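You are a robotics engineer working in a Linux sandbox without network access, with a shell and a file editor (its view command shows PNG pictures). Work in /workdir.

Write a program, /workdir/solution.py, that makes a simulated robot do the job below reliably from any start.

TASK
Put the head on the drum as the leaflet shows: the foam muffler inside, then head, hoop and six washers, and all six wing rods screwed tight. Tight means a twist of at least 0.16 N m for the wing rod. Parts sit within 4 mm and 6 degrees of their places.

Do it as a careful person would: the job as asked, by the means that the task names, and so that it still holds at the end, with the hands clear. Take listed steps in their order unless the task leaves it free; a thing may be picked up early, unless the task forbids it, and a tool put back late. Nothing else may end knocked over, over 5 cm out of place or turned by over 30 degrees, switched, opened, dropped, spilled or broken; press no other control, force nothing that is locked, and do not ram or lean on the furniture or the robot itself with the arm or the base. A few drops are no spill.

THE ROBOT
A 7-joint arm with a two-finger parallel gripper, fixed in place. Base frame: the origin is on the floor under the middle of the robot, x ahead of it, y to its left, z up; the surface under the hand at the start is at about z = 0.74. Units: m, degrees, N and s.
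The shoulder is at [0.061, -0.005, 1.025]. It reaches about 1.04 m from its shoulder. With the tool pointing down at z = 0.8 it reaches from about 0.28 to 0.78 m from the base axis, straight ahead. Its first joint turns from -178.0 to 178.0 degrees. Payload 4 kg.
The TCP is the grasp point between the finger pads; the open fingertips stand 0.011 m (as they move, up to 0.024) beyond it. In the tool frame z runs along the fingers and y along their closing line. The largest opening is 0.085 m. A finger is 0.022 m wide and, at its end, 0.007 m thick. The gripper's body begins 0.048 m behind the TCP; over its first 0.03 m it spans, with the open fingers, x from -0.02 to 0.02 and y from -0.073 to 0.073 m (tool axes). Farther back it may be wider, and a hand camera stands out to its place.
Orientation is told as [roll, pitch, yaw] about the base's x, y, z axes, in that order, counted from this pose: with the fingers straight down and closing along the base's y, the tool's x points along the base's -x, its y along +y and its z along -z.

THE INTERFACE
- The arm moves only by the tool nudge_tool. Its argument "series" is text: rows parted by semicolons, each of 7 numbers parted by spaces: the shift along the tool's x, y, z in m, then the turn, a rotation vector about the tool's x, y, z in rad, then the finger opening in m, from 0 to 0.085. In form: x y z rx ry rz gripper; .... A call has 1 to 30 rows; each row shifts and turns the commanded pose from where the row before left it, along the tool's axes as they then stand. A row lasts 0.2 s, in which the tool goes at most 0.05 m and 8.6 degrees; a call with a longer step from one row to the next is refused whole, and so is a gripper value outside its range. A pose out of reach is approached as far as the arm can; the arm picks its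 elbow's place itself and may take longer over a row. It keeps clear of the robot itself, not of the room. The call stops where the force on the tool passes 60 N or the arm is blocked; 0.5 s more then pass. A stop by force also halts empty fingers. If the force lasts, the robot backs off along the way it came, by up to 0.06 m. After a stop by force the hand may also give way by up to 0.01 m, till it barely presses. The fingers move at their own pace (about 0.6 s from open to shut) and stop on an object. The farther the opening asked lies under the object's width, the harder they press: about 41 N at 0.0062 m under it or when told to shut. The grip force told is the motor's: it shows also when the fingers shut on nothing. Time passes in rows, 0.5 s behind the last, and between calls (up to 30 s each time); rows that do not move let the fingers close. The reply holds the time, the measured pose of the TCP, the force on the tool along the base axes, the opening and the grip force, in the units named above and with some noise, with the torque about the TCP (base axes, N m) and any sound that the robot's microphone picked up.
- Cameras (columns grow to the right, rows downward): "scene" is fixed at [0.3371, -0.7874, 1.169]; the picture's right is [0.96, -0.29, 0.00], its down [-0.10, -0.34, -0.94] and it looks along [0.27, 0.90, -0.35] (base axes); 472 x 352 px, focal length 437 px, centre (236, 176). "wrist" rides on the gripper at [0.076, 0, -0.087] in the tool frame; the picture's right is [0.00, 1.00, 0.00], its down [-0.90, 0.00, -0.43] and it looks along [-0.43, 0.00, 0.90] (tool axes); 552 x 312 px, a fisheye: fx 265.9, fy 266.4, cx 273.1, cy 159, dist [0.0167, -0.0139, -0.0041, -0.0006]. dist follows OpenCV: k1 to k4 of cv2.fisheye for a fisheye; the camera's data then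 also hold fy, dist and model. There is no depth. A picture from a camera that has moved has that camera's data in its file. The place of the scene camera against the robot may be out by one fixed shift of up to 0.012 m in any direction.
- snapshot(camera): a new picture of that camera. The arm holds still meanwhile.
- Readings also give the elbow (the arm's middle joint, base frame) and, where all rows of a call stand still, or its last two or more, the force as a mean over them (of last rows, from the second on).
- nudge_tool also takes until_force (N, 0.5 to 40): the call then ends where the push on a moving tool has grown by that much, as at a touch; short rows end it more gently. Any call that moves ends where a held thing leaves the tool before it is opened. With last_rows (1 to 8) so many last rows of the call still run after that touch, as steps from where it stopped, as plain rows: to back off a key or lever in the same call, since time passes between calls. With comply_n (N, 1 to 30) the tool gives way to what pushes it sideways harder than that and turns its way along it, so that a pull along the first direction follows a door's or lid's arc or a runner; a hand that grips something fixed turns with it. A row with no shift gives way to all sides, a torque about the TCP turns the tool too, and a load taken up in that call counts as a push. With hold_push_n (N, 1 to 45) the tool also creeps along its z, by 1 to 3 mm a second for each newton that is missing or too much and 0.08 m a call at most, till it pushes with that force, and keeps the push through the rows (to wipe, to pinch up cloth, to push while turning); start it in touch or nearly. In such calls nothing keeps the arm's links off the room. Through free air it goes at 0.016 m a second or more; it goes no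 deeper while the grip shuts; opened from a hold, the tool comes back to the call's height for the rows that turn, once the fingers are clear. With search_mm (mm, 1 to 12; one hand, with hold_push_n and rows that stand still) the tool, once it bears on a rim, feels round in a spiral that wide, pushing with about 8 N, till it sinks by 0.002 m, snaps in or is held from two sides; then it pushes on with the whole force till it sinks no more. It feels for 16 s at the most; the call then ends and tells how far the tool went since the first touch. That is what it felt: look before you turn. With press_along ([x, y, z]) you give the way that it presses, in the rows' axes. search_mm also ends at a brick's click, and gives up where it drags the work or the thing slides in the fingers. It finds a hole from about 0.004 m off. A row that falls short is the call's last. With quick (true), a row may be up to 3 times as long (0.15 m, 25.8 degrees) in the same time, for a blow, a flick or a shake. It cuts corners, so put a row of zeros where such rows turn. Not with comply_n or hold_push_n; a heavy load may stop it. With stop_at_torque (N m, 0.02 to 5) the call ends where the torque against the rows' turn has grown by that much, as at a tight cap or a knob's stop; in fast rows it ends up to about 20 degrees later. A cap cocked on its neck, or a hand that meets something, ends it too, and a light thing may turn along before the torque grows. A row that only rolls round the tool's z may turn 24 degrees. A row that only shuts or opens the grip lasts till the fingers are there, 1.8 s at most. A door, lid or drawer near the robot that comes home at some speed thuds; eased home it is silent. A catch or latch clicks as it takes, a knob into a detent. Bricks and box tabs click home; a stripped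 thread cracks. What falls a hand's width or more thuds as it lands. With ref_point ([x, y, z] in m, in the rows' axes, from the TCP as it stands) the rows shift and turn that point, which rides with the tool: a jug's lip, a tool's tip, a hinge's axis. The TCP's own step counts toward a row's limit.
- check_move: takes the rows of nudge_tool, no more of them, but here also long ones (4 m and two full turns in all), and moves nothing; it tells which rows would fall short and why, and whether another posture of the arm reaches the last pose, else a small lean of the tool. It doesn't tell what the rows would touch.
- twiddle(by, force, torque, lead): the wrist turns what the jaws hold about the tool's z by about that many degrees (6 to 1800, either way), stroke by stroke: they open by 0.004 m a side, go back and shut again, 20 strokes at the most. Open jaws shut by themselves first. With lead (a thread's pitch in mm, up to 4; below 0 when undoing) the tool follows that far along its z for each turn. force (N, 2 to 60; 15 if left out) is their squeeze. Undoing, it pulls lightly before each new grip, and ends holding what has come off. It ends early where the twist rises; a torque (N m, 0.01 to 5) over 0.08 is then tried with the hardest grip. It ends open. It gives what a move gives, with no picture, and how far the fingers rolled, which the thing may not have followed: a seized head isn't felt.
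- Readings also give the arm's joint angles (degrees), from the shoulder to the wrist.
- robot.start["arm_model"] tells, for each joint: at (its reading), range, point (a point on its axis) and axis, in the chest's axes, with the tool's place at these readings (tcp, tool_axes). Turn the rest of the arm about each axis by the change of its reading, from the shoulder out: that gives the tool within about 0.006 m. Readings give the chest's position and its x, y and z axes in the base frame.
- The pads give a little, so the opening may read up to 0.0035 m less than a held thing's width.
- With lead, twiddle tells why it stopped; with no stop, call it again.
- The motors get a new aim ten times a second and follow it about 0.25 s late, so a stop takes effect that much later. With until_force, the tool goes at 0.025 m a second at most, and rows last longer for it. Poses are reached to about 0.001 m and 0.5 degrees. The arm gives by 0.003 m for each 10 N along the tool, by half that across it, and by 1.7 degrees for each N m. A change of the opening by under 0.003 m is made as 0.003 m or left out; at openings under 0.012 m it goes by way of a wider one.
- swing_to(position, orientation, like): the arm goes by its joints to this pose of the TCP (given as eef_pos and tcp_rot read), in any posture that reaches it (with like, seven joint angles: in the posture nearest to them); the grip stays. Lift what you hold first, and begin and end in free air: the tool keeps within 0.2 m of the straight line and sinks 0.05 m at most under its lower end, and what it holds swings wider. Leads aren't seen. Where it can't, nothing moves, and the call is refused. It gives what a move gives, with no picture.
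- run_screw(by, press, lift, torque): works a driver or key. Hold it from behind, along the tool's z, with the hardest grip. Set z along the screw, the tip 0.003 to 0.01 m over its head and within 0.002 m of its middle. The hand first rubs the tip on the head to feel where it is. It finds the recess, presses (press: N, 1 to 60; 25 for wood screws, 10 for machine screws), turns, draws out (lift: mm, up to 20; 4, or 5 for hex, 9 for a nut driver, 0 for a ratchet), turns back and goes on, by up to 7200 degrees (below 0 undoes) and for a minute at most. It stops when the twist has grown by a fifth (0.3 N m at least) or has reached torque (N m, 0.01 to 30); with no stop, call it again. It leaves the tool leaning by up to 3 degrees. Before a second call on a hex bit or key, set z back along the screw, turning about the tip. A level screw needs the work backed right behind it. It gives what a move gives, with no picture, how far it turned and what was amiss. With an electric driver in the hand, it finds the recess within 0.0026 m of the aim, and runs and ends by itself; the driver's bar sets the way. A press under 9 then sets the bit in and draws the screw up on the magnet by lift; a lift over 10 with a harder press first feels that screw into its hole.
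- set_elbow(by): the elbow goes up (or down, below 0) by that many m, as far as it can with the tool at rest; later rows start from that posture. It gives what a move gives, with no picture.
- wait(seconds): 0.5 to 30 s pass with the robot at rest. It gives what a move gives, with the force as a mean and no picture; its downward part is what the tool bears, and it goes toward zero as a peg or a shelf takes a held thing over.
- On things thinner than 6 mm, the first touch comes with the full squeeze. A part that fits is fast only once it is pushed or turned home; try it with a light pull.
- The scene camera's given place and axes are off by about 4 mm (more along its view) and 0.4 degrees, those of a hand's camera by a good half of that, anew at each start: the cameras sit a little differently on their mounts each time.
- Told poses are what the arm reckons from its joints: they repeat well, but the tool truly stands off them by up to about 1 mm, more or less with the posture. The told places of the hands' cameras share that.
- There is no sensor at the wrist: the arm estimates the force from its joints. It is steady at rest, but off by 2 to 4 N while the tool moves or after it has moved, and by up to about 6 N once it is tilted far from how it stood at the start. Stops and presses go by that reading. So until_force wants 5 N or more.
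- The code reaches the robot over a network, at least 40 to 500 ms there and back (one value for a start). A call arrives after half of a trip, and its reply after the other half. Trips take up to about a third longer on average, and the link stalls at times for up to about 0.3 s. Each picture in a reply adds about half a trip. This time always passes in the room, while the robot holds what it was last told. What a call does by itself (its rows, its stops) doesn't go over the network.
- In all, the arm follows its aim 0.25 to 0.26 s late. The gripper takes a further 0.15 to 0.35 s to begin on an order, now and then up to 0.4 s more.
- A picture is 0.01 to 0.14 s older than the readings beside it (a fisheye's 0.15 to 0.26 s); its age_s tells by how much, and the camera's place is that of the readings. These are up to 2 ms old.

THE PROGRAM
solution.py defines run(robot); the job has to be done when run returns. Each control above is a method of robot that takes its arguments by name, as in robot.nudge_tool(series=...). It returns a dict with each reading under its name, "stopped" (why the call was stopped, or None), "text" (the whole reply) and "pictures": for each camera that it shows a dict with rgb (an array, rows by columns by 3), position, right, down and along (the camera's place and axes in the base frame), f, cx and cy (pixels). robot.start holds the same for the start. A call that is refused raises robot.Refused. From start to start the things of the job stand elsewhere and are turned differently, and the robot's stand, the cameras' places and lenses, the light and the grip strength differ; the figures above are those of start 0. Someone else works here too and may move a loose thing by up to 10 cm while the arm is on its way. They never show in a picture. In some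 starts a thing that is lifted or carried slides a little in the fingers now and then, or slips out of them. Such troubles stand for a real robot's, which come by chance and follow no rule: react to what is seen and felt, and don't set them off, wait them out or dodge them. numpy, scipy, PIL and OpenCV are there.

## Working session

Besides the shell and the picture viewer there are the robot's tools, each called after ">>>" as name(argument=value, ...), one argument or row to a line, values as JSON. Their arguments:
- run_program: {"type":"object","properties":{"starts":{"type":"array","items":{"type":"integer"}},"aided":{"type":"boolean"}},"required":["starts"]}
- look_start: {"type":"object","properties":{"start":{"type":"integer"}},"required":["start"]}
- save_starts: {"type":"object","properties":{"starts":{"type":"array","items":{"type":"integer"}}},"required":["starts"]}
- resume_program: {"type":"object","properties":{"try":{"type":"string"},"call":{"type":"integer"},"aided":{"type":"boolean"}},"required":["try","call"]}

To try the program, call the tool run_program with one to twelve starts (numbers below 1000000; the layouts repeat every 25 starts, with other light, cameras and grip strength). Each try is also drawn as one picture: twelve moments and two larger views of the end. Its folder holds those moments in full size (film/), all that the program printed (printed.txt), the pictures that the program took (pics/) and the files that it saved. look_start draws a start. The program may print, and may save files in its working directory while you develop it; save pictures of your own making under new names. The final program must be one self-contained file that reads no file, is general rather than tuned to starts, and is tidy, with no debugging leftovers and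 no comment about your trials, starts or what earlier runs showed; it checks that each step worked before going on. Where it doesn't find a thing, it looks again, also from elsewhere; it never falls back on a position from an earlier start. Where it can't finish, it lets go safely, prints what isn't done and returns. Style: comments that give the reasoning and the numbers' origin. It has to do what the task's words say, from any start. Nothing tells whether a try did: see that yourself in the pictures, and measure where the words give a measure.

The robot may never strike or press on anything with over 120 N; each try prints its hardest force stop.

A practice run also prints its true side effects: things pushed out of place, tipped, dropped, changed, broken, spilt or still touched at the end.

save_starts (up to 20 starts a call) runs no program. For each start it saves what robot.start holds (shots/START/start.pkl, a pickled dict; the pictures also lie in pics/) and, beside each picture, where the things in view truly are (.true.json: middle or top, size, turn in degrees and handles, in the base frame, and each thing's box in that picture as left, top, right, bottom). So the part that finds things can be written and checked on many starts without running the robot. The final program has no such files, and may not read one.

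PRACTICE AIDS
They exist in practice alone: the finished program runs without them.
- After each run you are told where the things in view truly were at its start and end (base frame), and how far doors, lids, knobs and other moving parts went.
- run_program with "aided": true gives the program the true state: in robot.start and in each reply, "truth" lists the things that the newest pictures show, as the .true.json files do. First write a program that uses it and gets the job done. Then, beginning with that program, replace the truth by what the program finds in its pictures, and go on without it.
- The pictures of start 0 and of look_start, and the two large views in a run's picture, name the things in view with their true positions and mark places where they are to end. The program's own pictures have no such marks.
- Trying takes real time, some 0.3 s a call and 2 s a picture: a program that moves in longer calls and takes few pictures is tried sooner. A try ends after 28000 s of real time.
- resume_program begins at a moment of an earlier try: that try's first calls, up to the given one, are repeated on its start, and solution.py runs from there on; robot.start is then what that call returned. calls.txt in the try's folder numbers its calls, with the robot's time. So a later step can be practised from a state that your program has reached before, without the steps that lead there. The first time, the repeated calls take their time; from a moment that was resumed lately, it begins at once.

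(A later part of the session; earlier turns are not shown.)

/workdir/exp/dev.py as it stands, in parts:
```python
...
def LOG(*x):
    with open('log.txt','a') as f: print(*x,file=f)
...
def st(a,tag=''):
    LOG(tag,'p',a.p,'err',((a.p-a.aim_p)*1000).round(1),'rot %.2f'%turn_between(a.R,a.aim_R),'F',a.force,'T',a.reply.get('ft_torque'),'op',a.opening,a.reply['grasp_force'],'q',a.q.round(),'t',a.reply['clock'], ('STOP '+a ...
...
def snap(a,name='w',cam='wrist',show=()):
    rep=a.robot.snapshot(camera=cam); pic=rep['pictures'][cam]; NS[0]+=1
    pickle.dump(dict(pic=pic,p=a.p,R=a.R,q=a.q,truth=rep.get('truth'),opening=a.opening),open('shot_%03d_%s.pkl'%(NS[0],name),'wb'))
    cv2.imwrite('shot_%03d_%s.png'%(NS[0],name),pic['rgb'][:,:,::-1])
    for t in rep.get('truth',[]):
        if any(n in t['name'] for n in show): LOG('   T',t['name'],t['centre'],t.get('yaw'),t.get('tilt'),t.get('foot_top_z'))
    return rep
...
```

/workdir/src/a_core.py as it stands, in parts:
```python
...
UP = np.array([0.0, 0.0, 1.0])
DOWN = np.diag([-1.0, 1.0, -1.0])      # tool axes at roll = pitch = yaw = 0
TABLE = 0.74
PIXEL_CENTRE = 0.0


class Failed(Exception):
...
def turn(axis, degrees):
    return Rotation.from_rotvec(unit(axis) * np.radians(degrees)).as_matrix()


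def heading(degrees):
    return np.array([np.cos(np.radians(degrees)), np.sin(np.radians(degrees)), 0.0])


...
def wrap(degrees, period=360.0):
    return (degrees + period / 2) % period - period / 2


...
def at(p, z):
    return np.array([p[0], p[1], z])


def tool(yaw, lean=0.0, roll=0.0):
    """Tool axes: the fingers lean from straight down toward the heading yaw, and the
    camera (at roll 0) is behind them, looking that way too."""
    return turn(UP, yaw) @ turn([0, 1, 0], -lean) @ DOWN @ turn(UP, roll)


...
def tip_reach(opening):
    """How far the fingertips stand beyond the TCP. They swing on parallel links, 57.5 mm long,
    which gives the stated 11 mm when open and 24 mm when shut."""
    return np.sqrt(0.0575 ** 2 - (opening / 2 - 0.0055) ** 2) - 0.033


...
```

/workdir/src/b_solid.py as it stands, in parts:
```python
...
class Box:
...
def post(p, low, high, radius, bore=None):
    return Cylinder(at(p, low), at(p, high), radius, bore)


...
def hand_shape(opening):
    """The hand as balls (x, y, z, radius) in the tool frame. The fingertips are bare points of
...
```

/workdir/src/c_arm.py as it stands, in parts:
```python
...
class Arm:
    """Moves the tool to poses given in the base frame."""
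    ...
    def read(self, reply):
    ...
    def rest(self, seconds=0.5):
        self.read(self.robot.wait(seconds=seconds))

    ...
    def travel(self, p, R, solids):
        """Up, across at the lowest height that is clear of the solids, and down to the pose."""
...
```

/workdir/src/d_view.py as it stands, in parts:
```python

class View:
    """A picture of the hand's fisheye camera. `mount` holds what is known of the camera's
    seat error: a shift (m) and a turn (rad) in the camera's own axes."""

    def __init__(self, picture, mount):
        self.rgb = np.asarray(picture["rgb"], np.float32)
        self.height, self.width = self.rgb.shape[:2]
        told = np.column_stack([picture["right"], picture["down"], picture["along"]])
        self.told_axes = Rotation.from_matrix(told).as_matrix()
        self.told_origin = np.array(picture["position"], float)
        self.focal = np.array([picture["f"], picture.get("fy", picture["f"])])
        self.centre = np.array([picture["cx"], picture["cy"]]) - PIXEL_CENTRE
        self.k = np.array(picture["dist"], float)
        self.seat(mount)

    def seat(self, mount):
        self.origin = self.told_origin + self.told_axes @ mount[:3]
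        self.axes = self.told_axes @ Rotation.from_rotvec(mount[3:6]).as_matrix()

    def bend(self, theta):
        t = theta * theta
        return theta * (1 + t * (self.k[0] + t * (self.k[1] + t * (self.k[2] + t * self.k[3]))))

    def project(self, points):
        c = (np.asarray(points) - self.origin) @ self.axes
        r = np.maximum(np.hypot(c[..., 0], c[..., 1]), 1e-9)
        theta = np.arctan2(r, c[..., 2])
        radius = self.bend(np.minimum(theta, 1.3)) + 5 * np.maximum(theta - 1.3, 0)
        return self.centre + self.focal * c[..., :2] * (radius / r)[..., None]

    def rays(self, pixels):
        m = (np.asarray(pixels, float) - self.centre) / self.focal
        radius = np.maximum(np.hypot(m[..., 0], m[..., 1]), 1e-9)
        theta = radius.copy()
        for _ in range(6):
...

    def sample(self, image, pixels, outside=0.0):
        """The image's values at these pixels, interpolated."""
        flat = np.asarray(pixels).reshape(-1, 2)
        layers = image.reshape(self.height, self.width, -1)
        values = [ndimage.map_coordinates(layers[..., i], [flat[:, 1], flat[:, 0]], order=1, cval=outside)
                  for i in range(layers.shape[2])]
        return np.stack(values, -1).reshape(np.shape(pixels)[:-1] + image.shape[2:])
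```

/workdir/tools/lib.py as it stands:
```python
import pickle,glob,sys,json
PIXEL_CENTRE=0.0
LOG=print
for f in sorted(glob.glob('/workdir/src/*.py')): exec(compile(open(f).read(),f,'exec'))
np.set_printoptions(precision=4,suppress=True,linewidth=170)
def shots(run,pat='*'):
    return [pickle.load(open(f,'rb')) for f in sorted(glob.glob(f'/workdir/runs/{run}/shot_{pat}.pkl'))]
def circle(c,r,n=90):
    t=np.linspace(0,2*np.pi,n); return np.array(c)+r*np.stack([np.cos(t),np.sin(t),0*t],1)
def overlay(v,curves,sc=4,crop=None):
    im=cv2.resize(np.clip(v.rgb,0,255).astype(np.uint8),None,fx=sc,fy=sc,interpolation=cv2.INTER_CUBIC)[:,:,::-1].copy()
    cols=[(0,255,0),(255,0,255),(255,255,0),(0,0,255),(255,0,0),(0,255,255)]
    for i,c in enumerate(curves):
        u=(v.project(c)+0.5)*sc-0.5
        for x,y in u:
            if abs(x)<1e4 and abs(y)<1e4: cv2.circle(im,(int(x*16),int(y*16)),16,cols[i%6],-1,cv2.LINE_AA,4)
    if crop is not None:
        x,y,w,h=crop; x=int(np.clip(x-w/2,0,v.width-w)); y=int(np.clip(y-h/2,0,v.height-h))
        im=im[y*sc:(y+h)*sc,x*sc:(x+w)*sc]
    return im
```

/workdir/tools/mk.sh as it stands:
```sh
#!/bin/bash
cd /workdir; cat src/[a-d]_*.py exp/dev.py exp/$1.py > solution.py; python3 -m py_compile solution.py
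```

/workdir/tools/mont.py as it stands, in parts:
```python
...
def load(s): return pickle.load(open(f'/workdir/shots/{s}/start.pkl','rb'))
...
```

View /workdir/view/a.png

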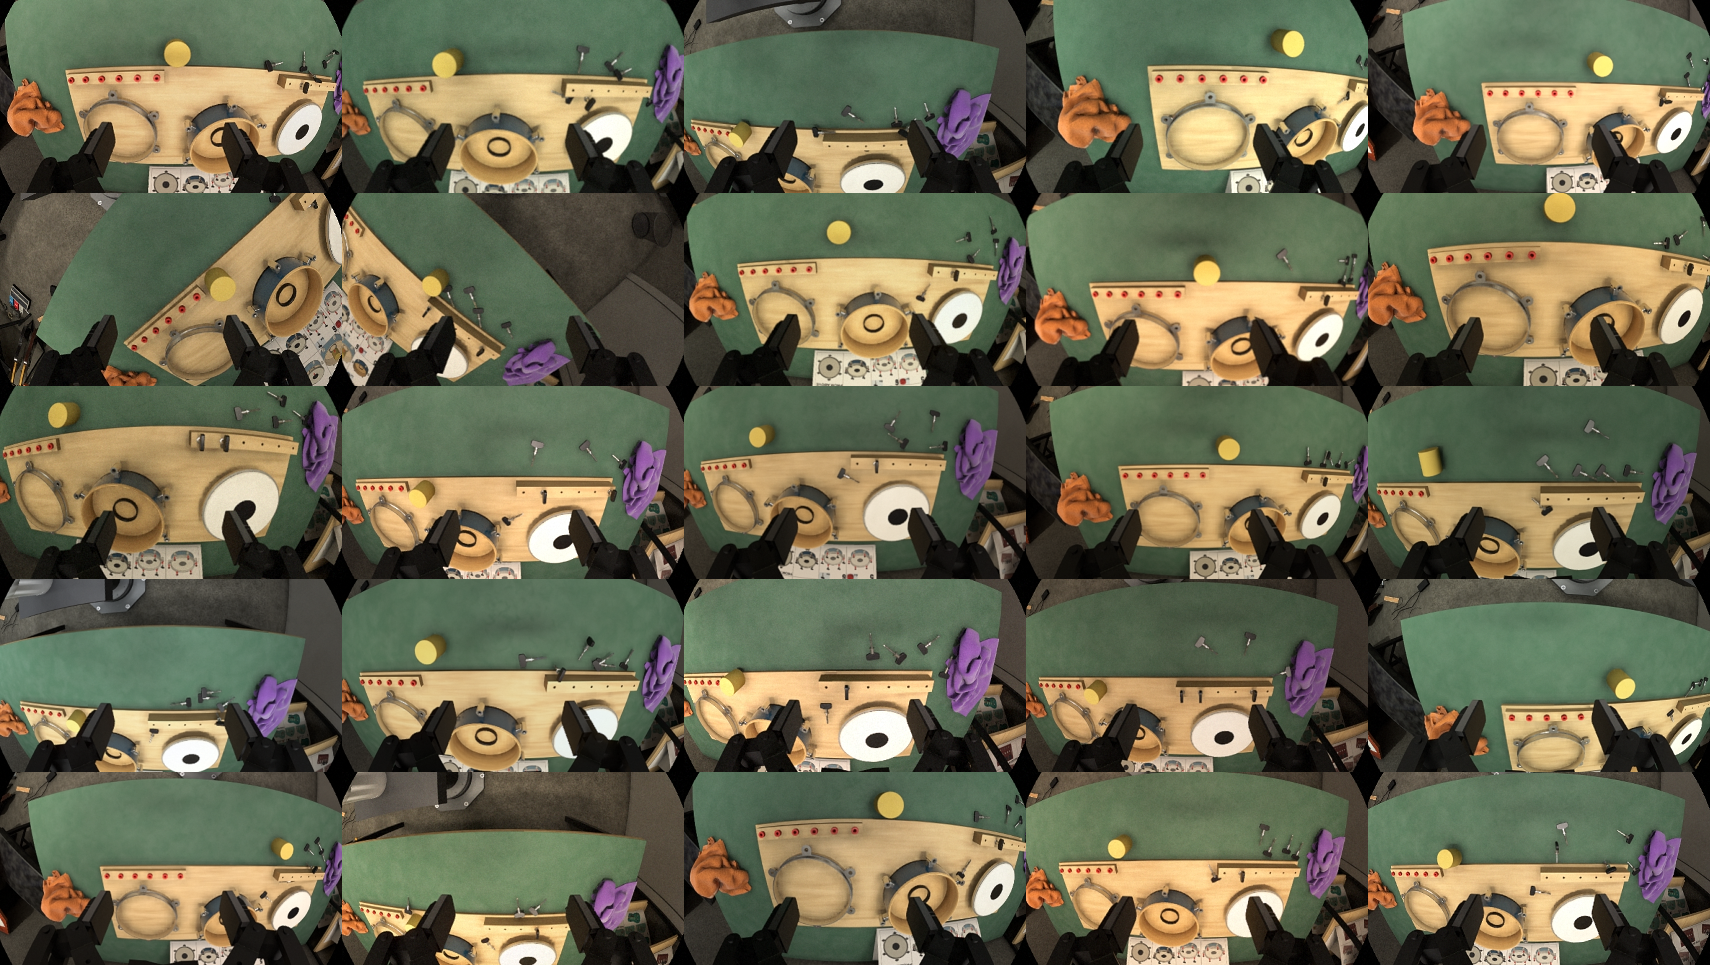

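```bash
cd /workdir; cat >> tools/lib.py <<'E'
def layout(s):
    th={}
    for cam in ['scene','wrist']:
        for t in json.load(open(f'/workdir/shots/{s%25}/pics/000_{cam}.true.json'))['things']:
            th[(t['name'],tuple(t['centre']))]=t
    th=list(th.values()); yaw={5:45,6:-45}.get(s%25,0)
    sh=[t for t in th if any(n in t['name'] for n in ('shell','hoop','head'))][0]
    off=[0.035,0] if 'shell' in sh['name'] else [0.025,-0.295] if 'hoop' in sh['name'] else [0.022,0.295]
    return at(sh['centre'],0)-turn(UP,yaw)@[*off,0],yaw,th
E
python3 - <<'E'
exec(open('tools/lib.py').read())
for s in range(25):
    d=pickle.load(open(f'shots/{s}/start.pkl','rb')); v=View(d['pictures']['wrist'],np.zeros(6)); o,yaw,th=layout(s); B=turn(UP,yaw)
    def col(P):
        u=v.project(P); ok=(u[:,0]>60)&(u[:,0]<490)&(u[:,1]>2)&(u[:,1]<190)
        return np.median(v.sample(v.rgb,u[ok]),0) if ok.sum() else np.zeros(3)
    g=np.array([[a,b,.74] for a in np.linspace(-.3,-.18,10) for b in np.linspace(-.4,.4,30)])@B.T+o
    w=np.array([[a,b,.754] for a in np.linspace(-.16,-.09,10) for b in np.linspace(-.4,.4,30)])@B.T+o
    m=[t for t in th if 'muff' in t['name']][0]; y=v.sample(v.rgb,v.project(at(m['centre'],m['foot_top_z'][1])))
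    r=v.sample(v.rgb,v.project(np.array([[-.142,-.18-.045*k+.006,.779] for k in range(6)])@B.T+o)); r=r[np.argmax(r[:,0]-r[:,1])]
    G,W=col(g),col(w); f=lambda c:'%3d %3d %3d (%.2f %.2f)'%(*c,np.log((c[0]+1)/(c[1]+1)),np.log((c[2]+1)/(c[1]+1)))
    print(s,'G',f(G),'W',f(W),'Y',f(y),'R',f(r))
E
```

```text
0 G  98 120  93 (-0.20 -0.25) W 227 189 135 (0.18 -0.33) Y 213 175  86 (0.19 -0.70) R 174  60  43 (1.06 -0.32)
1 G  84 112  87 (-0.29 -0.25) W 209 181 126 (0.15 -0.36) Y 227 200  95 (0.13 -0.73) R 138  58  35 (0.86 -0.47)
2 G  83 110  86 (-0.28 -0.24) W   0   0   0 (0.00 0.00) Y 240 215 111 (0.11 -0.65) R 124  62  32 (0.69 -0.63)
3 G  89 118  93 (-0.28 -0.24) W 248 218 155 (0.13 -0.34) Y 254 239 120 (0.06 -0.68) R 234  94  81 (0.90 -0.15)
4 G 102 129 103 (-0.23 -0.23) W 253 214 153 (0.17 -0.33) Y 255 245 128 (0.04 -0.64) R 222  81  64 (0.99 -0.23)
5 G  73  93  73 (-0.24 -0.24) W 194 161 108 (0.19 -0.39) Y 213 181  90 (0.16 -0.69) R 185  66  53 (1.02 -0.22)
6 G  81 102  78 (-0.22 -0.27) W 219 178 120 (0.20 -0.39) Y 233 196  93 (0.17 -0.74) R 127  40  18 (1.13 -0.77)
7 G  87 111  82 (-0.25 -0.29) W 225 191 129 (0.16 -0.39) Y 221 193  90 (0.14 -0.75) R 196  76  58 (0.93 -0.27)
8 G  98 116  86 (-0.17 -0.29) W 249 200 135 (0.22 -0.39) Y 253 217 108 (0.15 -0.69) R 242 161 111 (0.40 -0.37)
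9 G  90 111  81 (-0.20 -0.31) W 209 169 110 (0.21 -0.43) Y 220 180  80 (0.20 -0.80) R 150  42  27 (1.25 -0.41)
10 G  76  95  71 (-0.22 -0.29) W 182 151  99 (0.19 -0.41) Y 206 175  81 (0.16 -0.76) R 170  61  50 (1.01 -0.19)
11 G  94 116  90 (-0.20 -0.25) W 232 186 127 (0.22 -0.38) Y 254 220 107 (0.14 -0.71) R 206  67  54 (1.11 -0.20)
12 G  77  97  75 (-0.22 -0.26) W 197 161 110 (0.20 -0.38) Y 215 180  85 (0.18 -0.73) R 126  37  18 (1.21 -0.65)
13 G  86 106  78 (-0.20 -0.31) W 217 177 118 (0.20 -0.40) Y 225 189  86 (0.17 -0.77) R 148  76  45 (0.65 -0.52)
14 G  69  90  68 (-0.25 -0.28) W 192 161 108 (0.17 -0.40) Y 149 142  80 (0.05 -0.56) R 171  52  39 (1.17 -0.27)
15 G  99 133 109 (-0.30 -0.20) W   0   0   0 (0.00 0.00) Y 249 240 147 (0.04 -0.48) R 161  74  48 (0.76 -0.43)
16 G  86 110  87 (-0.25 -0.24) W 221 190 136 (0.15 -0.33) Y 229 211 118 (0.08 -0.57) R 192  75  59 (0.92 -0.24)
17 G  97 119  94 (-0.20 -0.23) W 246 201 141 (0.20 -0.35) Y 250 241 134 (0.04 -0.58) R 212  65  54 (1.17 -0.19)
18 G  77  94  71 (-0.19 -0.27) W 197 154 102 (0.25 -0.40) Y 237 200 101 (0.17 -0.68) R 136  34  17 (1.35 -0.67)
19 G  95 127  98 (-0.28 -0.25) W   0   0   0 (0.00 0.00) Y 250 229 121 (0.09 -0.63) R 210 100  71 (0.73 -0.34)
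20 G  94 118  94 (-0.22 -0.23) W 233 192 136 (0.20 -0.34) Y 251 214 109 (0.16 -0.67) R 235 170 124 (0.32 -0.32)
21 G 117 142 102 (-0.19 -0.32) W   0   0   0 (0.00 0.00) Y  34  24  15 (0.35 -0.41) R 236 177 118 (0.28 -0.40)
22 G  78 100  79 (-0.24 -0.23) W 190 160 116 (0.17 -0.32) Y 211 181  90 (0.15 -0.69) R  90  31  13 (1.03 -0.79)
23 G 103 120  87 (-0.15 -0.32) W 246 195 131 (0.23 -0.39) Y 251 219 115 (0.14 -0.63) R 211 140  90 (0.41 -0.44)
24 G  95 120  93 (-0.23 -0.25) W 233 193 136 (0.19 -0.35) Y 249 219 113 (0.13 -0.65) R 153  71  38 (0.75 -0.61)
```

```bash
cd /workdir; python3 - <<'E'
s=open('src/d_view.py').read()
s=s.replace('''class View:
    """A picture of the hand's fisheye camera. `mount` holds what is known of the camera's
    seat error: a shift (m) and a turn (rad) in the camera's own axes."""

    def __init__(self, picture, mount):
        self.rgb = np.asarray(picture["rgb"], np.float32)
''','''# ---------------------------------------------------------------------------- pictures

class View:
    """A picture of the hand's fisheye camera. `mount` is what is known of the camera's seat error,
    a shift (m) and a turn (rad) in its own axes; `gain` takes out the colour cast; `hand` is the
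    tool's pose and opening."""

    def __init__(self, picture, mount, gain, hand):
        self.rgb = np.asarray(picture["rgb"], np.float32) * np.float32(gain)
''')
s=s.replace('''        self.seat(mount)

    def seat''','''        self.seat(mount)
        self.free = self.clear_of_hand(*hand)
        # Logarithms make colours and contrasts the same in light and shade; the 8 tames the noise in the dark.
        self.log = np.log(cv2.GaussianBlur(self.rgb, (0, 0), 0.7) + 8)
        self.warm = self.log[..., 0] - self.log[..., 1]
        self.blue = self.log[..., 2] - self.log[..., 1]

    def clear_of_hand(self, p, R, opening):
        """The pixels that show neither the fingers nor the lens's black corners."""
        rows, columns = np.mgrid[:self.height, :self.width]
        off_axis = np.hypot(columns - self.centre[0], rows - self.centre[1]) / self.focal[0]
        free = (off_axis < 1.0).astype(np.uint8)
        balls = hand_shape(round(opening, 3))
        for side in (-1, 1):
            finger = balls[(side * balls[:, 1] > opening / 2 - 1e-3) & (balls[:, 2] > -0.06)]
            for part in (finger[finger[:, 3] == 0], finger[finger[:, 2] < tip_reach(opening) - 0.037]):
                outline = cv2.convexHull(self.project(p + part[:, :3] @ R.T).astype(np.int32))
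                cv2.fillConvexPoly(free, outline, 0)
        return cv2.erode(free, np.ones((13, 13)), borderValue=0).astype(np.float32)

    def seat''')
s=s[:s.index('    def sample(')]+'''    def sample(self, image, pixels):
        """The image's values at these pixels, interpolated; zero outside."""
        flat = np.asarray(pixels, np.float32).reshape(-1, 2)
        padded = np.zeros((len(flat) // 1000 + 1, 1000, 2), np.float32)     # OpenCV wants a picture's shape
        padded.reshape(-1, 2)[:len(flat)] = flat
        values = cv2.remap(np.asarray(image, np.float32), padded, None, cv2.INTER_LINEAR)
        return values.reshape(-1, *image.shape[2:])[:len(flat)].reshape(np.shape(pixels)[:-1] + image.shape[2:])

    # Colour classes, as log(red / green) and log(blue / green) after the cast is taken out:
    # table -0.21, -0.24; wood 0.18, -0.35; foam 0.13, -0.65; washers 0.9, -0.2; shirt 0.6, -0.5.
    def green(self):
        return (self.warm < -0.08) & (self.blue < -0.08)

    def wood(self):
        return (self.warm > 0.05) & (self.warm < 0.36) & (self.blue < -0.18) & (self.blue > -0.52)


def colour_gain(rgb):
    """Channel gains that give the green table its usual colour."""
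    pixels = cv2.blur(np.asarray(rgb, np.float32), (5, 5)).reshape(-1, 3)
    table = pixels[(pixels[:, 1] > 1.1 * pixels[:, [0, 2]].max(1)) & (pixels[:, 1] > 60)]
    if len(table) < 2000:
        return np.ones(3)
    return np.array([0.795, 1.0, 0.77]) / np.median(table / table[:, 1:2], axis=0)


def looking(target, distance, yaw, slant):
    """The tool pose whose camera sees the target from that distance, along a line that slants from
    straight down toward the heading yaw. The camera looks 25.5 degrees in toward the fingers; with
    the target 15 degrees in, it shows well above them."""
    sight = np.sin(np.radians(slant)) * heading(yaw) - np.cos(np.radians(slant)) * UP
    R = tool(yaw, slant - 15)
    return target - distance * sight - R @ CAMERA, R
'''
open('src/d_view.py','w').write(s)
s=open('src/a_core.py').read()
s=s.replace("PIXEL_CENTRE = 0.0\n","PIXEL_CENTRE = 0.0\nCAMERA = np.array([0.076, 0.0, -0.087])     # the hand's camera in the tool frame\n")
open('src/a_core.py','w').write(s)
s=open('tools/lib.py').read()
s+='''
def mkview(s,mount=np.zeros(6),gain=None):
    if 'pictures' in s:
        pic=s['pictures']['wrist']; hand=(np.array(s['eef_pos']),Rotation.from_euler("xyz", s["tcp_rot"], degrees=True).as_matrix() @ DOWN,s['opening'])
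    else: pic=s['pic']; hand=(s['p'],s['R'],s['opening'])
    return View(pic,mount,colour_gain(pic['rgb']) if gain is None else gain,hand)
def mont(ims,cols,out='/workdir/view/a.png'):
    H=max(i.shape[0] for i in ims);W=max(i.shape[1] for i in ims)
    ims=[cv2.copyMakeBorder(i if i.ndim==3 else cv2.cvtColor(i,cv2.COLOR_GRAY2BGR),0,H-i.shape[0],0,W-i.shape[1],0) for i in ims]
    while len(ims)%cols: ims.append(np.zeros_like(ims[0]))
    cv2.imwrite(out,np.vstack([np.hstack(ims[i:i+cols]) for i in range(0,len(ims),cols)]))
def u8(x,lo=0,hi=1): return np.clip((x-lo)/(hi-lo)*255,0,255).astype(np.uint8)
def bgr(v): return np.clip(v.rgb,0,255).astype(np.uint8)[:,:,::-1].copy()
'''
open('tools/lib.py','w').write(s)
E
cat > src/e_board.py <<'E'


# ---------------------------------------------------------------------------- the work board

class Board:
    """The work board and its fixtures. Its frame has a pointing away from the robot and b to the
    left; all sizes were measured off calibrated pictures."""
    TOP, HALF = 0.754, np.array([0.165, 0.435])
    RACK_TOP, STRIP_TOP, ROW = 0.792, 0.770, -0.142

    def __init__(self, x, y, yaw):
        self.origin, self.yaw, self.axes = np.array([x, y, 0.0]), yaw, turn(UP, yaw)
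        self.rack_holes = [self.place(self.ROW, 0.17 + 0.047 * k, self.RACK_TOP) for k in range(6)]
        self.washer_seats = [self.place(self.ROW, -0.18 - 0.045 * k, self.STRIP_TOP) for k in range(6)]
        self.solids = [self.block(-0.165, 0.165, -0.435, 0.435, self.TOP),
                       self.block(-0.157, -0.127, 0.15, 0.425, self.RACK_TOP),
                       self.block(-0.157, -0.127, -0.42, -0.165, self.STRIP_TOP),
                       post(self.place(0.022, 0.295), TABLE, 0.798, 0.06)]      # the head's pedestal
        self.leaflet = self.block(0.19, 0.40, -0.21, 0.21, 1.0)

    def place(self, a, b, z=0.0):
        return self.origin + self.axes @ [a, b, z]

    def local(self, points):
        return (points - self.origin) @ self.axes

    def block(self, a0, a1, b0, b1, top):
        return Box(self.place((a0 + a1) / 2, (b0 + b1) / 2, (TABLE + top) / 2), self.axes,
                   [(a1 - a0) / 2, (b1 - b0) / 2, (top - TABLE) / 2])


def find_board(views):
    """Lays the board's outline over a bird's-eye map of wood against table. Gives the best board and
    the share of its outline that the pictures bear out."""
    cell = 0.006
    x, y = np.meshgrid(np.arange(-0.5, 1.4, cell), np.arange(-1.3, 1.3, cell), indexing="ij")
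    votes = np.zeros(x.shape, np.float32)
    for view in views:
        pixels = view.project(np.stack([x, y, np.full(x.shape, Board.TOP)], -1))
        votes += view.sample((1.0 * view.wood() - view.green()) * view.free, pixels)
    votes = np.clip(votes, -1, 1)
    u, v = np.meshgrid(*[np.arange(-85, 86) * cell] * 2, indexing="ij")
    best = (-np.inf, None)
    for yaw in np.arange(-90, 90, 2.0):
        c, s = heading(yaw)[:2]
        outside = np.maximum(np.abs(c * u + s * v) - Board.HALF[0], np.abs(c * v - s * u) - Board.HALF[1])
        stencil = np.float32(-np.clip(outside / cell, -1, 1) * (np.abs(outside) < 0.035))
        score = cv2.filter2D(votes, -1, stencil, borderType=cv2.BORDER_CONSTANT) / np.abs(stencil).sum()
        i = np.unravel_index(np.argmax(score), score.shape)
        if score[i] > best[0]:
            best = (score[i], (x[i], y[i], yaw))
    share, (x, y, yaw) = best
    return Board(x, y, yaw if heading(yaw)[:2] @ [x, y] > 0 else wrap(yaw + 180)), share
E
python3 - <<'E'
exec(open('/workdir/tools/lib.py').read())
import time
ims=[]
for s in range(25):
    d=pickle.load(open(f'/workdir/shots/{s}/start.pkl','rb')); v=mkview(d); o,yaw,th=layout(s); t=time.time()
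    b,sh=find_board([v]); print(s,((b.origin-o)*1000).round(),b.yaw-yaw,'%.2f %.1fs'%(sh,time.time()-t),end=' | ')
for s in shots('016_start0')[5:12:2]+shots('009_start0')[5:7]:
    s.setdefault('opening',0.085); v=mkview(s); im=bgr(v); im[v.free==0,0]+=90; ims.append(im)
mont(ims,3)
E
```

```text
0 [-8. -3.  0.] 0.0 0.53 1.2s | 1 [-6. -7.  0.] 0.0 0.52 0.8s | 2 [ -6. -15.   0.] 0.0 0.33 1.0s | 3 [ 0. -1.  0.] 0.0 0.50 0.9s | 4 [0. 1. 0.] 0.0 0.62 0.8s | 5 [-7. -4.  0.] 1.0 0.37 0.9s | 6 [-2.  7.  0.] -1.0 0.34 1.2s | 7 [-6.  3.  0.] 0.0 0.56 1.2s | 8 [-2. -1.  0.] 0.0 0.48 1.1s | 9 [ 0. -7.  0.] 0.0 0.51 1.2s | 10 [0. 1. 0.] 0.0 0.57 1.2s | 11 [-2. -3.  0.] 0.0 0.55 1.1s | 12 [ 0. -7.  0.] 0.0 0.61 1.0s | 13 [-6. -1.  0.] 0.0 0.55 1.2s | 14 [-6.  1.  0.] 0.0 0.52 0.8s | 15 [-6. -7.  0.] 0.0 0.43 1.0s | 16 [-8. -3.  0.] 0.0 0.54 1.0s | 17 [0. 1. 0.] 0.0 0.46 0.9s | 18 [-6. -9.  0.] 0.0 0.52 0.9s | 19 [-14.  -3.   0.] 0.0 0.39 0.9s | 20 [-8. -1.  0.] 0.0 0.56 0.9s | 21 [-6. -7.  0.] 0.0 0.36 1.2s | 22 [ 0. -9.  0.] 0.0 0.54 1.2s | 23 [-6. -7.  0.] 0.0 0.53 1.2s | 24 [ -8. -13.   0.] 0.0 0.53 1.2s | 
```

View /workdir/view/a.png

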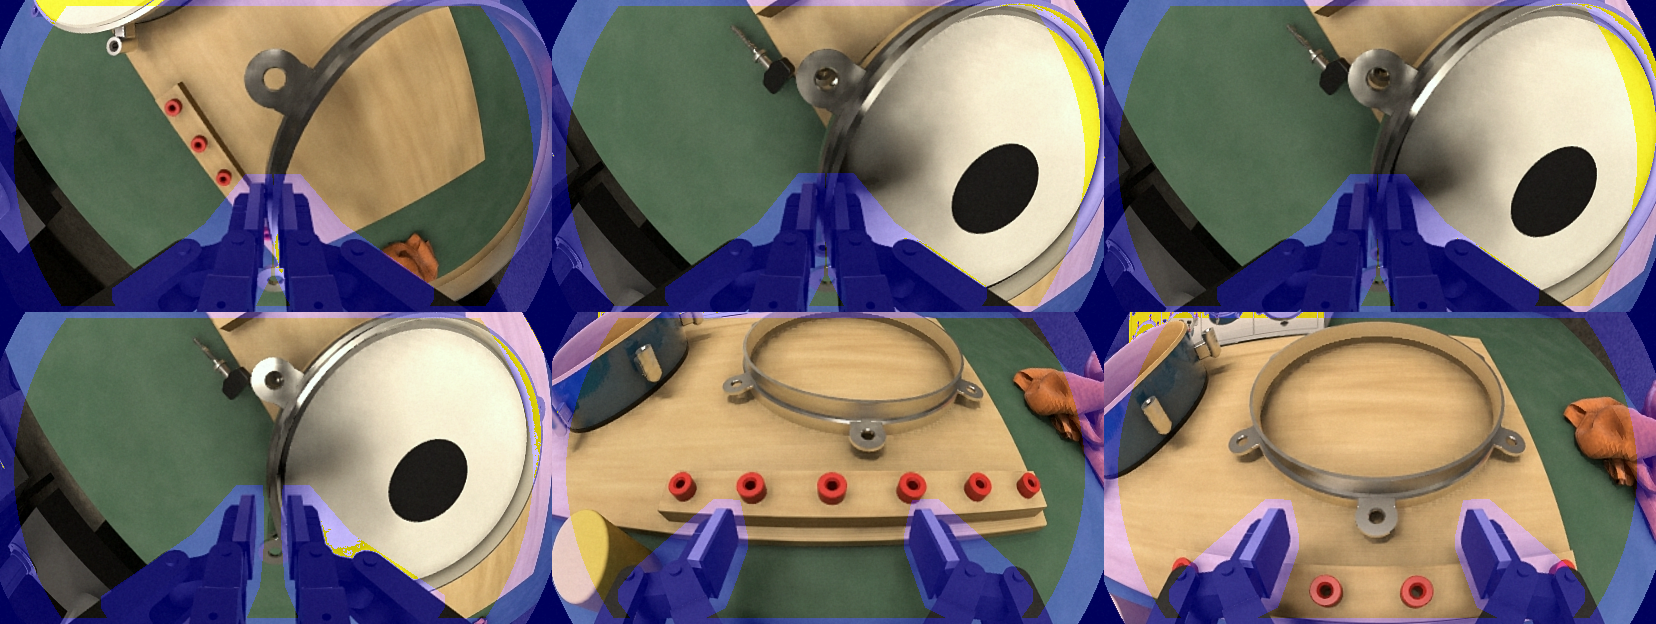

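```bash
cd /workdir; sed -i 's/off_axis < 1.0)/off_axis < 1.08)/' src/d_view.py; sed -i 's/src\/\[a-d\]_/src\/[a-e]_/' tools/mk.sh
cat > exp/e14.py <<'E'
def run(robot):
    a=Arm(robot); pic=robot.start['pictures']['wrist']; a.grip=0.085
    B,_=find_board([View(pic,np.zeros(6),colour_gain(pic['rgb']),(a.p,a.R,a.opening))]); Y=B.yaw
    pickle.dump((B.origin,B.yaw,colour_gain(pic['rgb'])),open('board.pkl','wb'))
    S=B.solids+[B.leaflet,post(B.place(.035,0),.75,.83,.13)]
    rods={}
    def look(name,t,d,yaw,slant):
        try:
            a.travel(*looking(t,d,Y+yaw,slant),S); a.rest(); st(a,name)
            for t in snap(a,name)['truth']:
                if 'rod' in t['name']: rods[tuple(np.round(t['centre'],2))]=t
        except (Failed,robot.Refused) as e: LOG('FAIL',name,e)
    W=B.place(-.142,-.2925,.775)
    look('cal',W,.2,90,10); look('cal',W,.17,180,5); look('cal',W,.2,270,10)
    look('hoop',B.place(.025,-.295,.77),.27,180,-15); look('hoop',B.place(.025,-.295,.77),.27,90,0)
    look('shell',B.place(.035,0,.81),.27,90,0); look('shell',B.place(.035,0,.81),.27,180,-15)
    look('head',B.place(.022,.295,.8),.25,180,-15)
    for i,b in enumerate(np.linspace(.10,.48,6)):
        look('rods',B.place([-.21,-.13][i%2],b,.75),.23,90,[15,5][i%2])
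    for t in sorted(rods.values(),key=lambda t:-abs(t['tilt']-96)*(t['tilt']>0))[:3]:
        c=np.array(t['centre'])
        look('close',c,.17,130,20); look('close',c,.17,230,20)
E
tools/mk.sh e14
```

```text
(no output)
```

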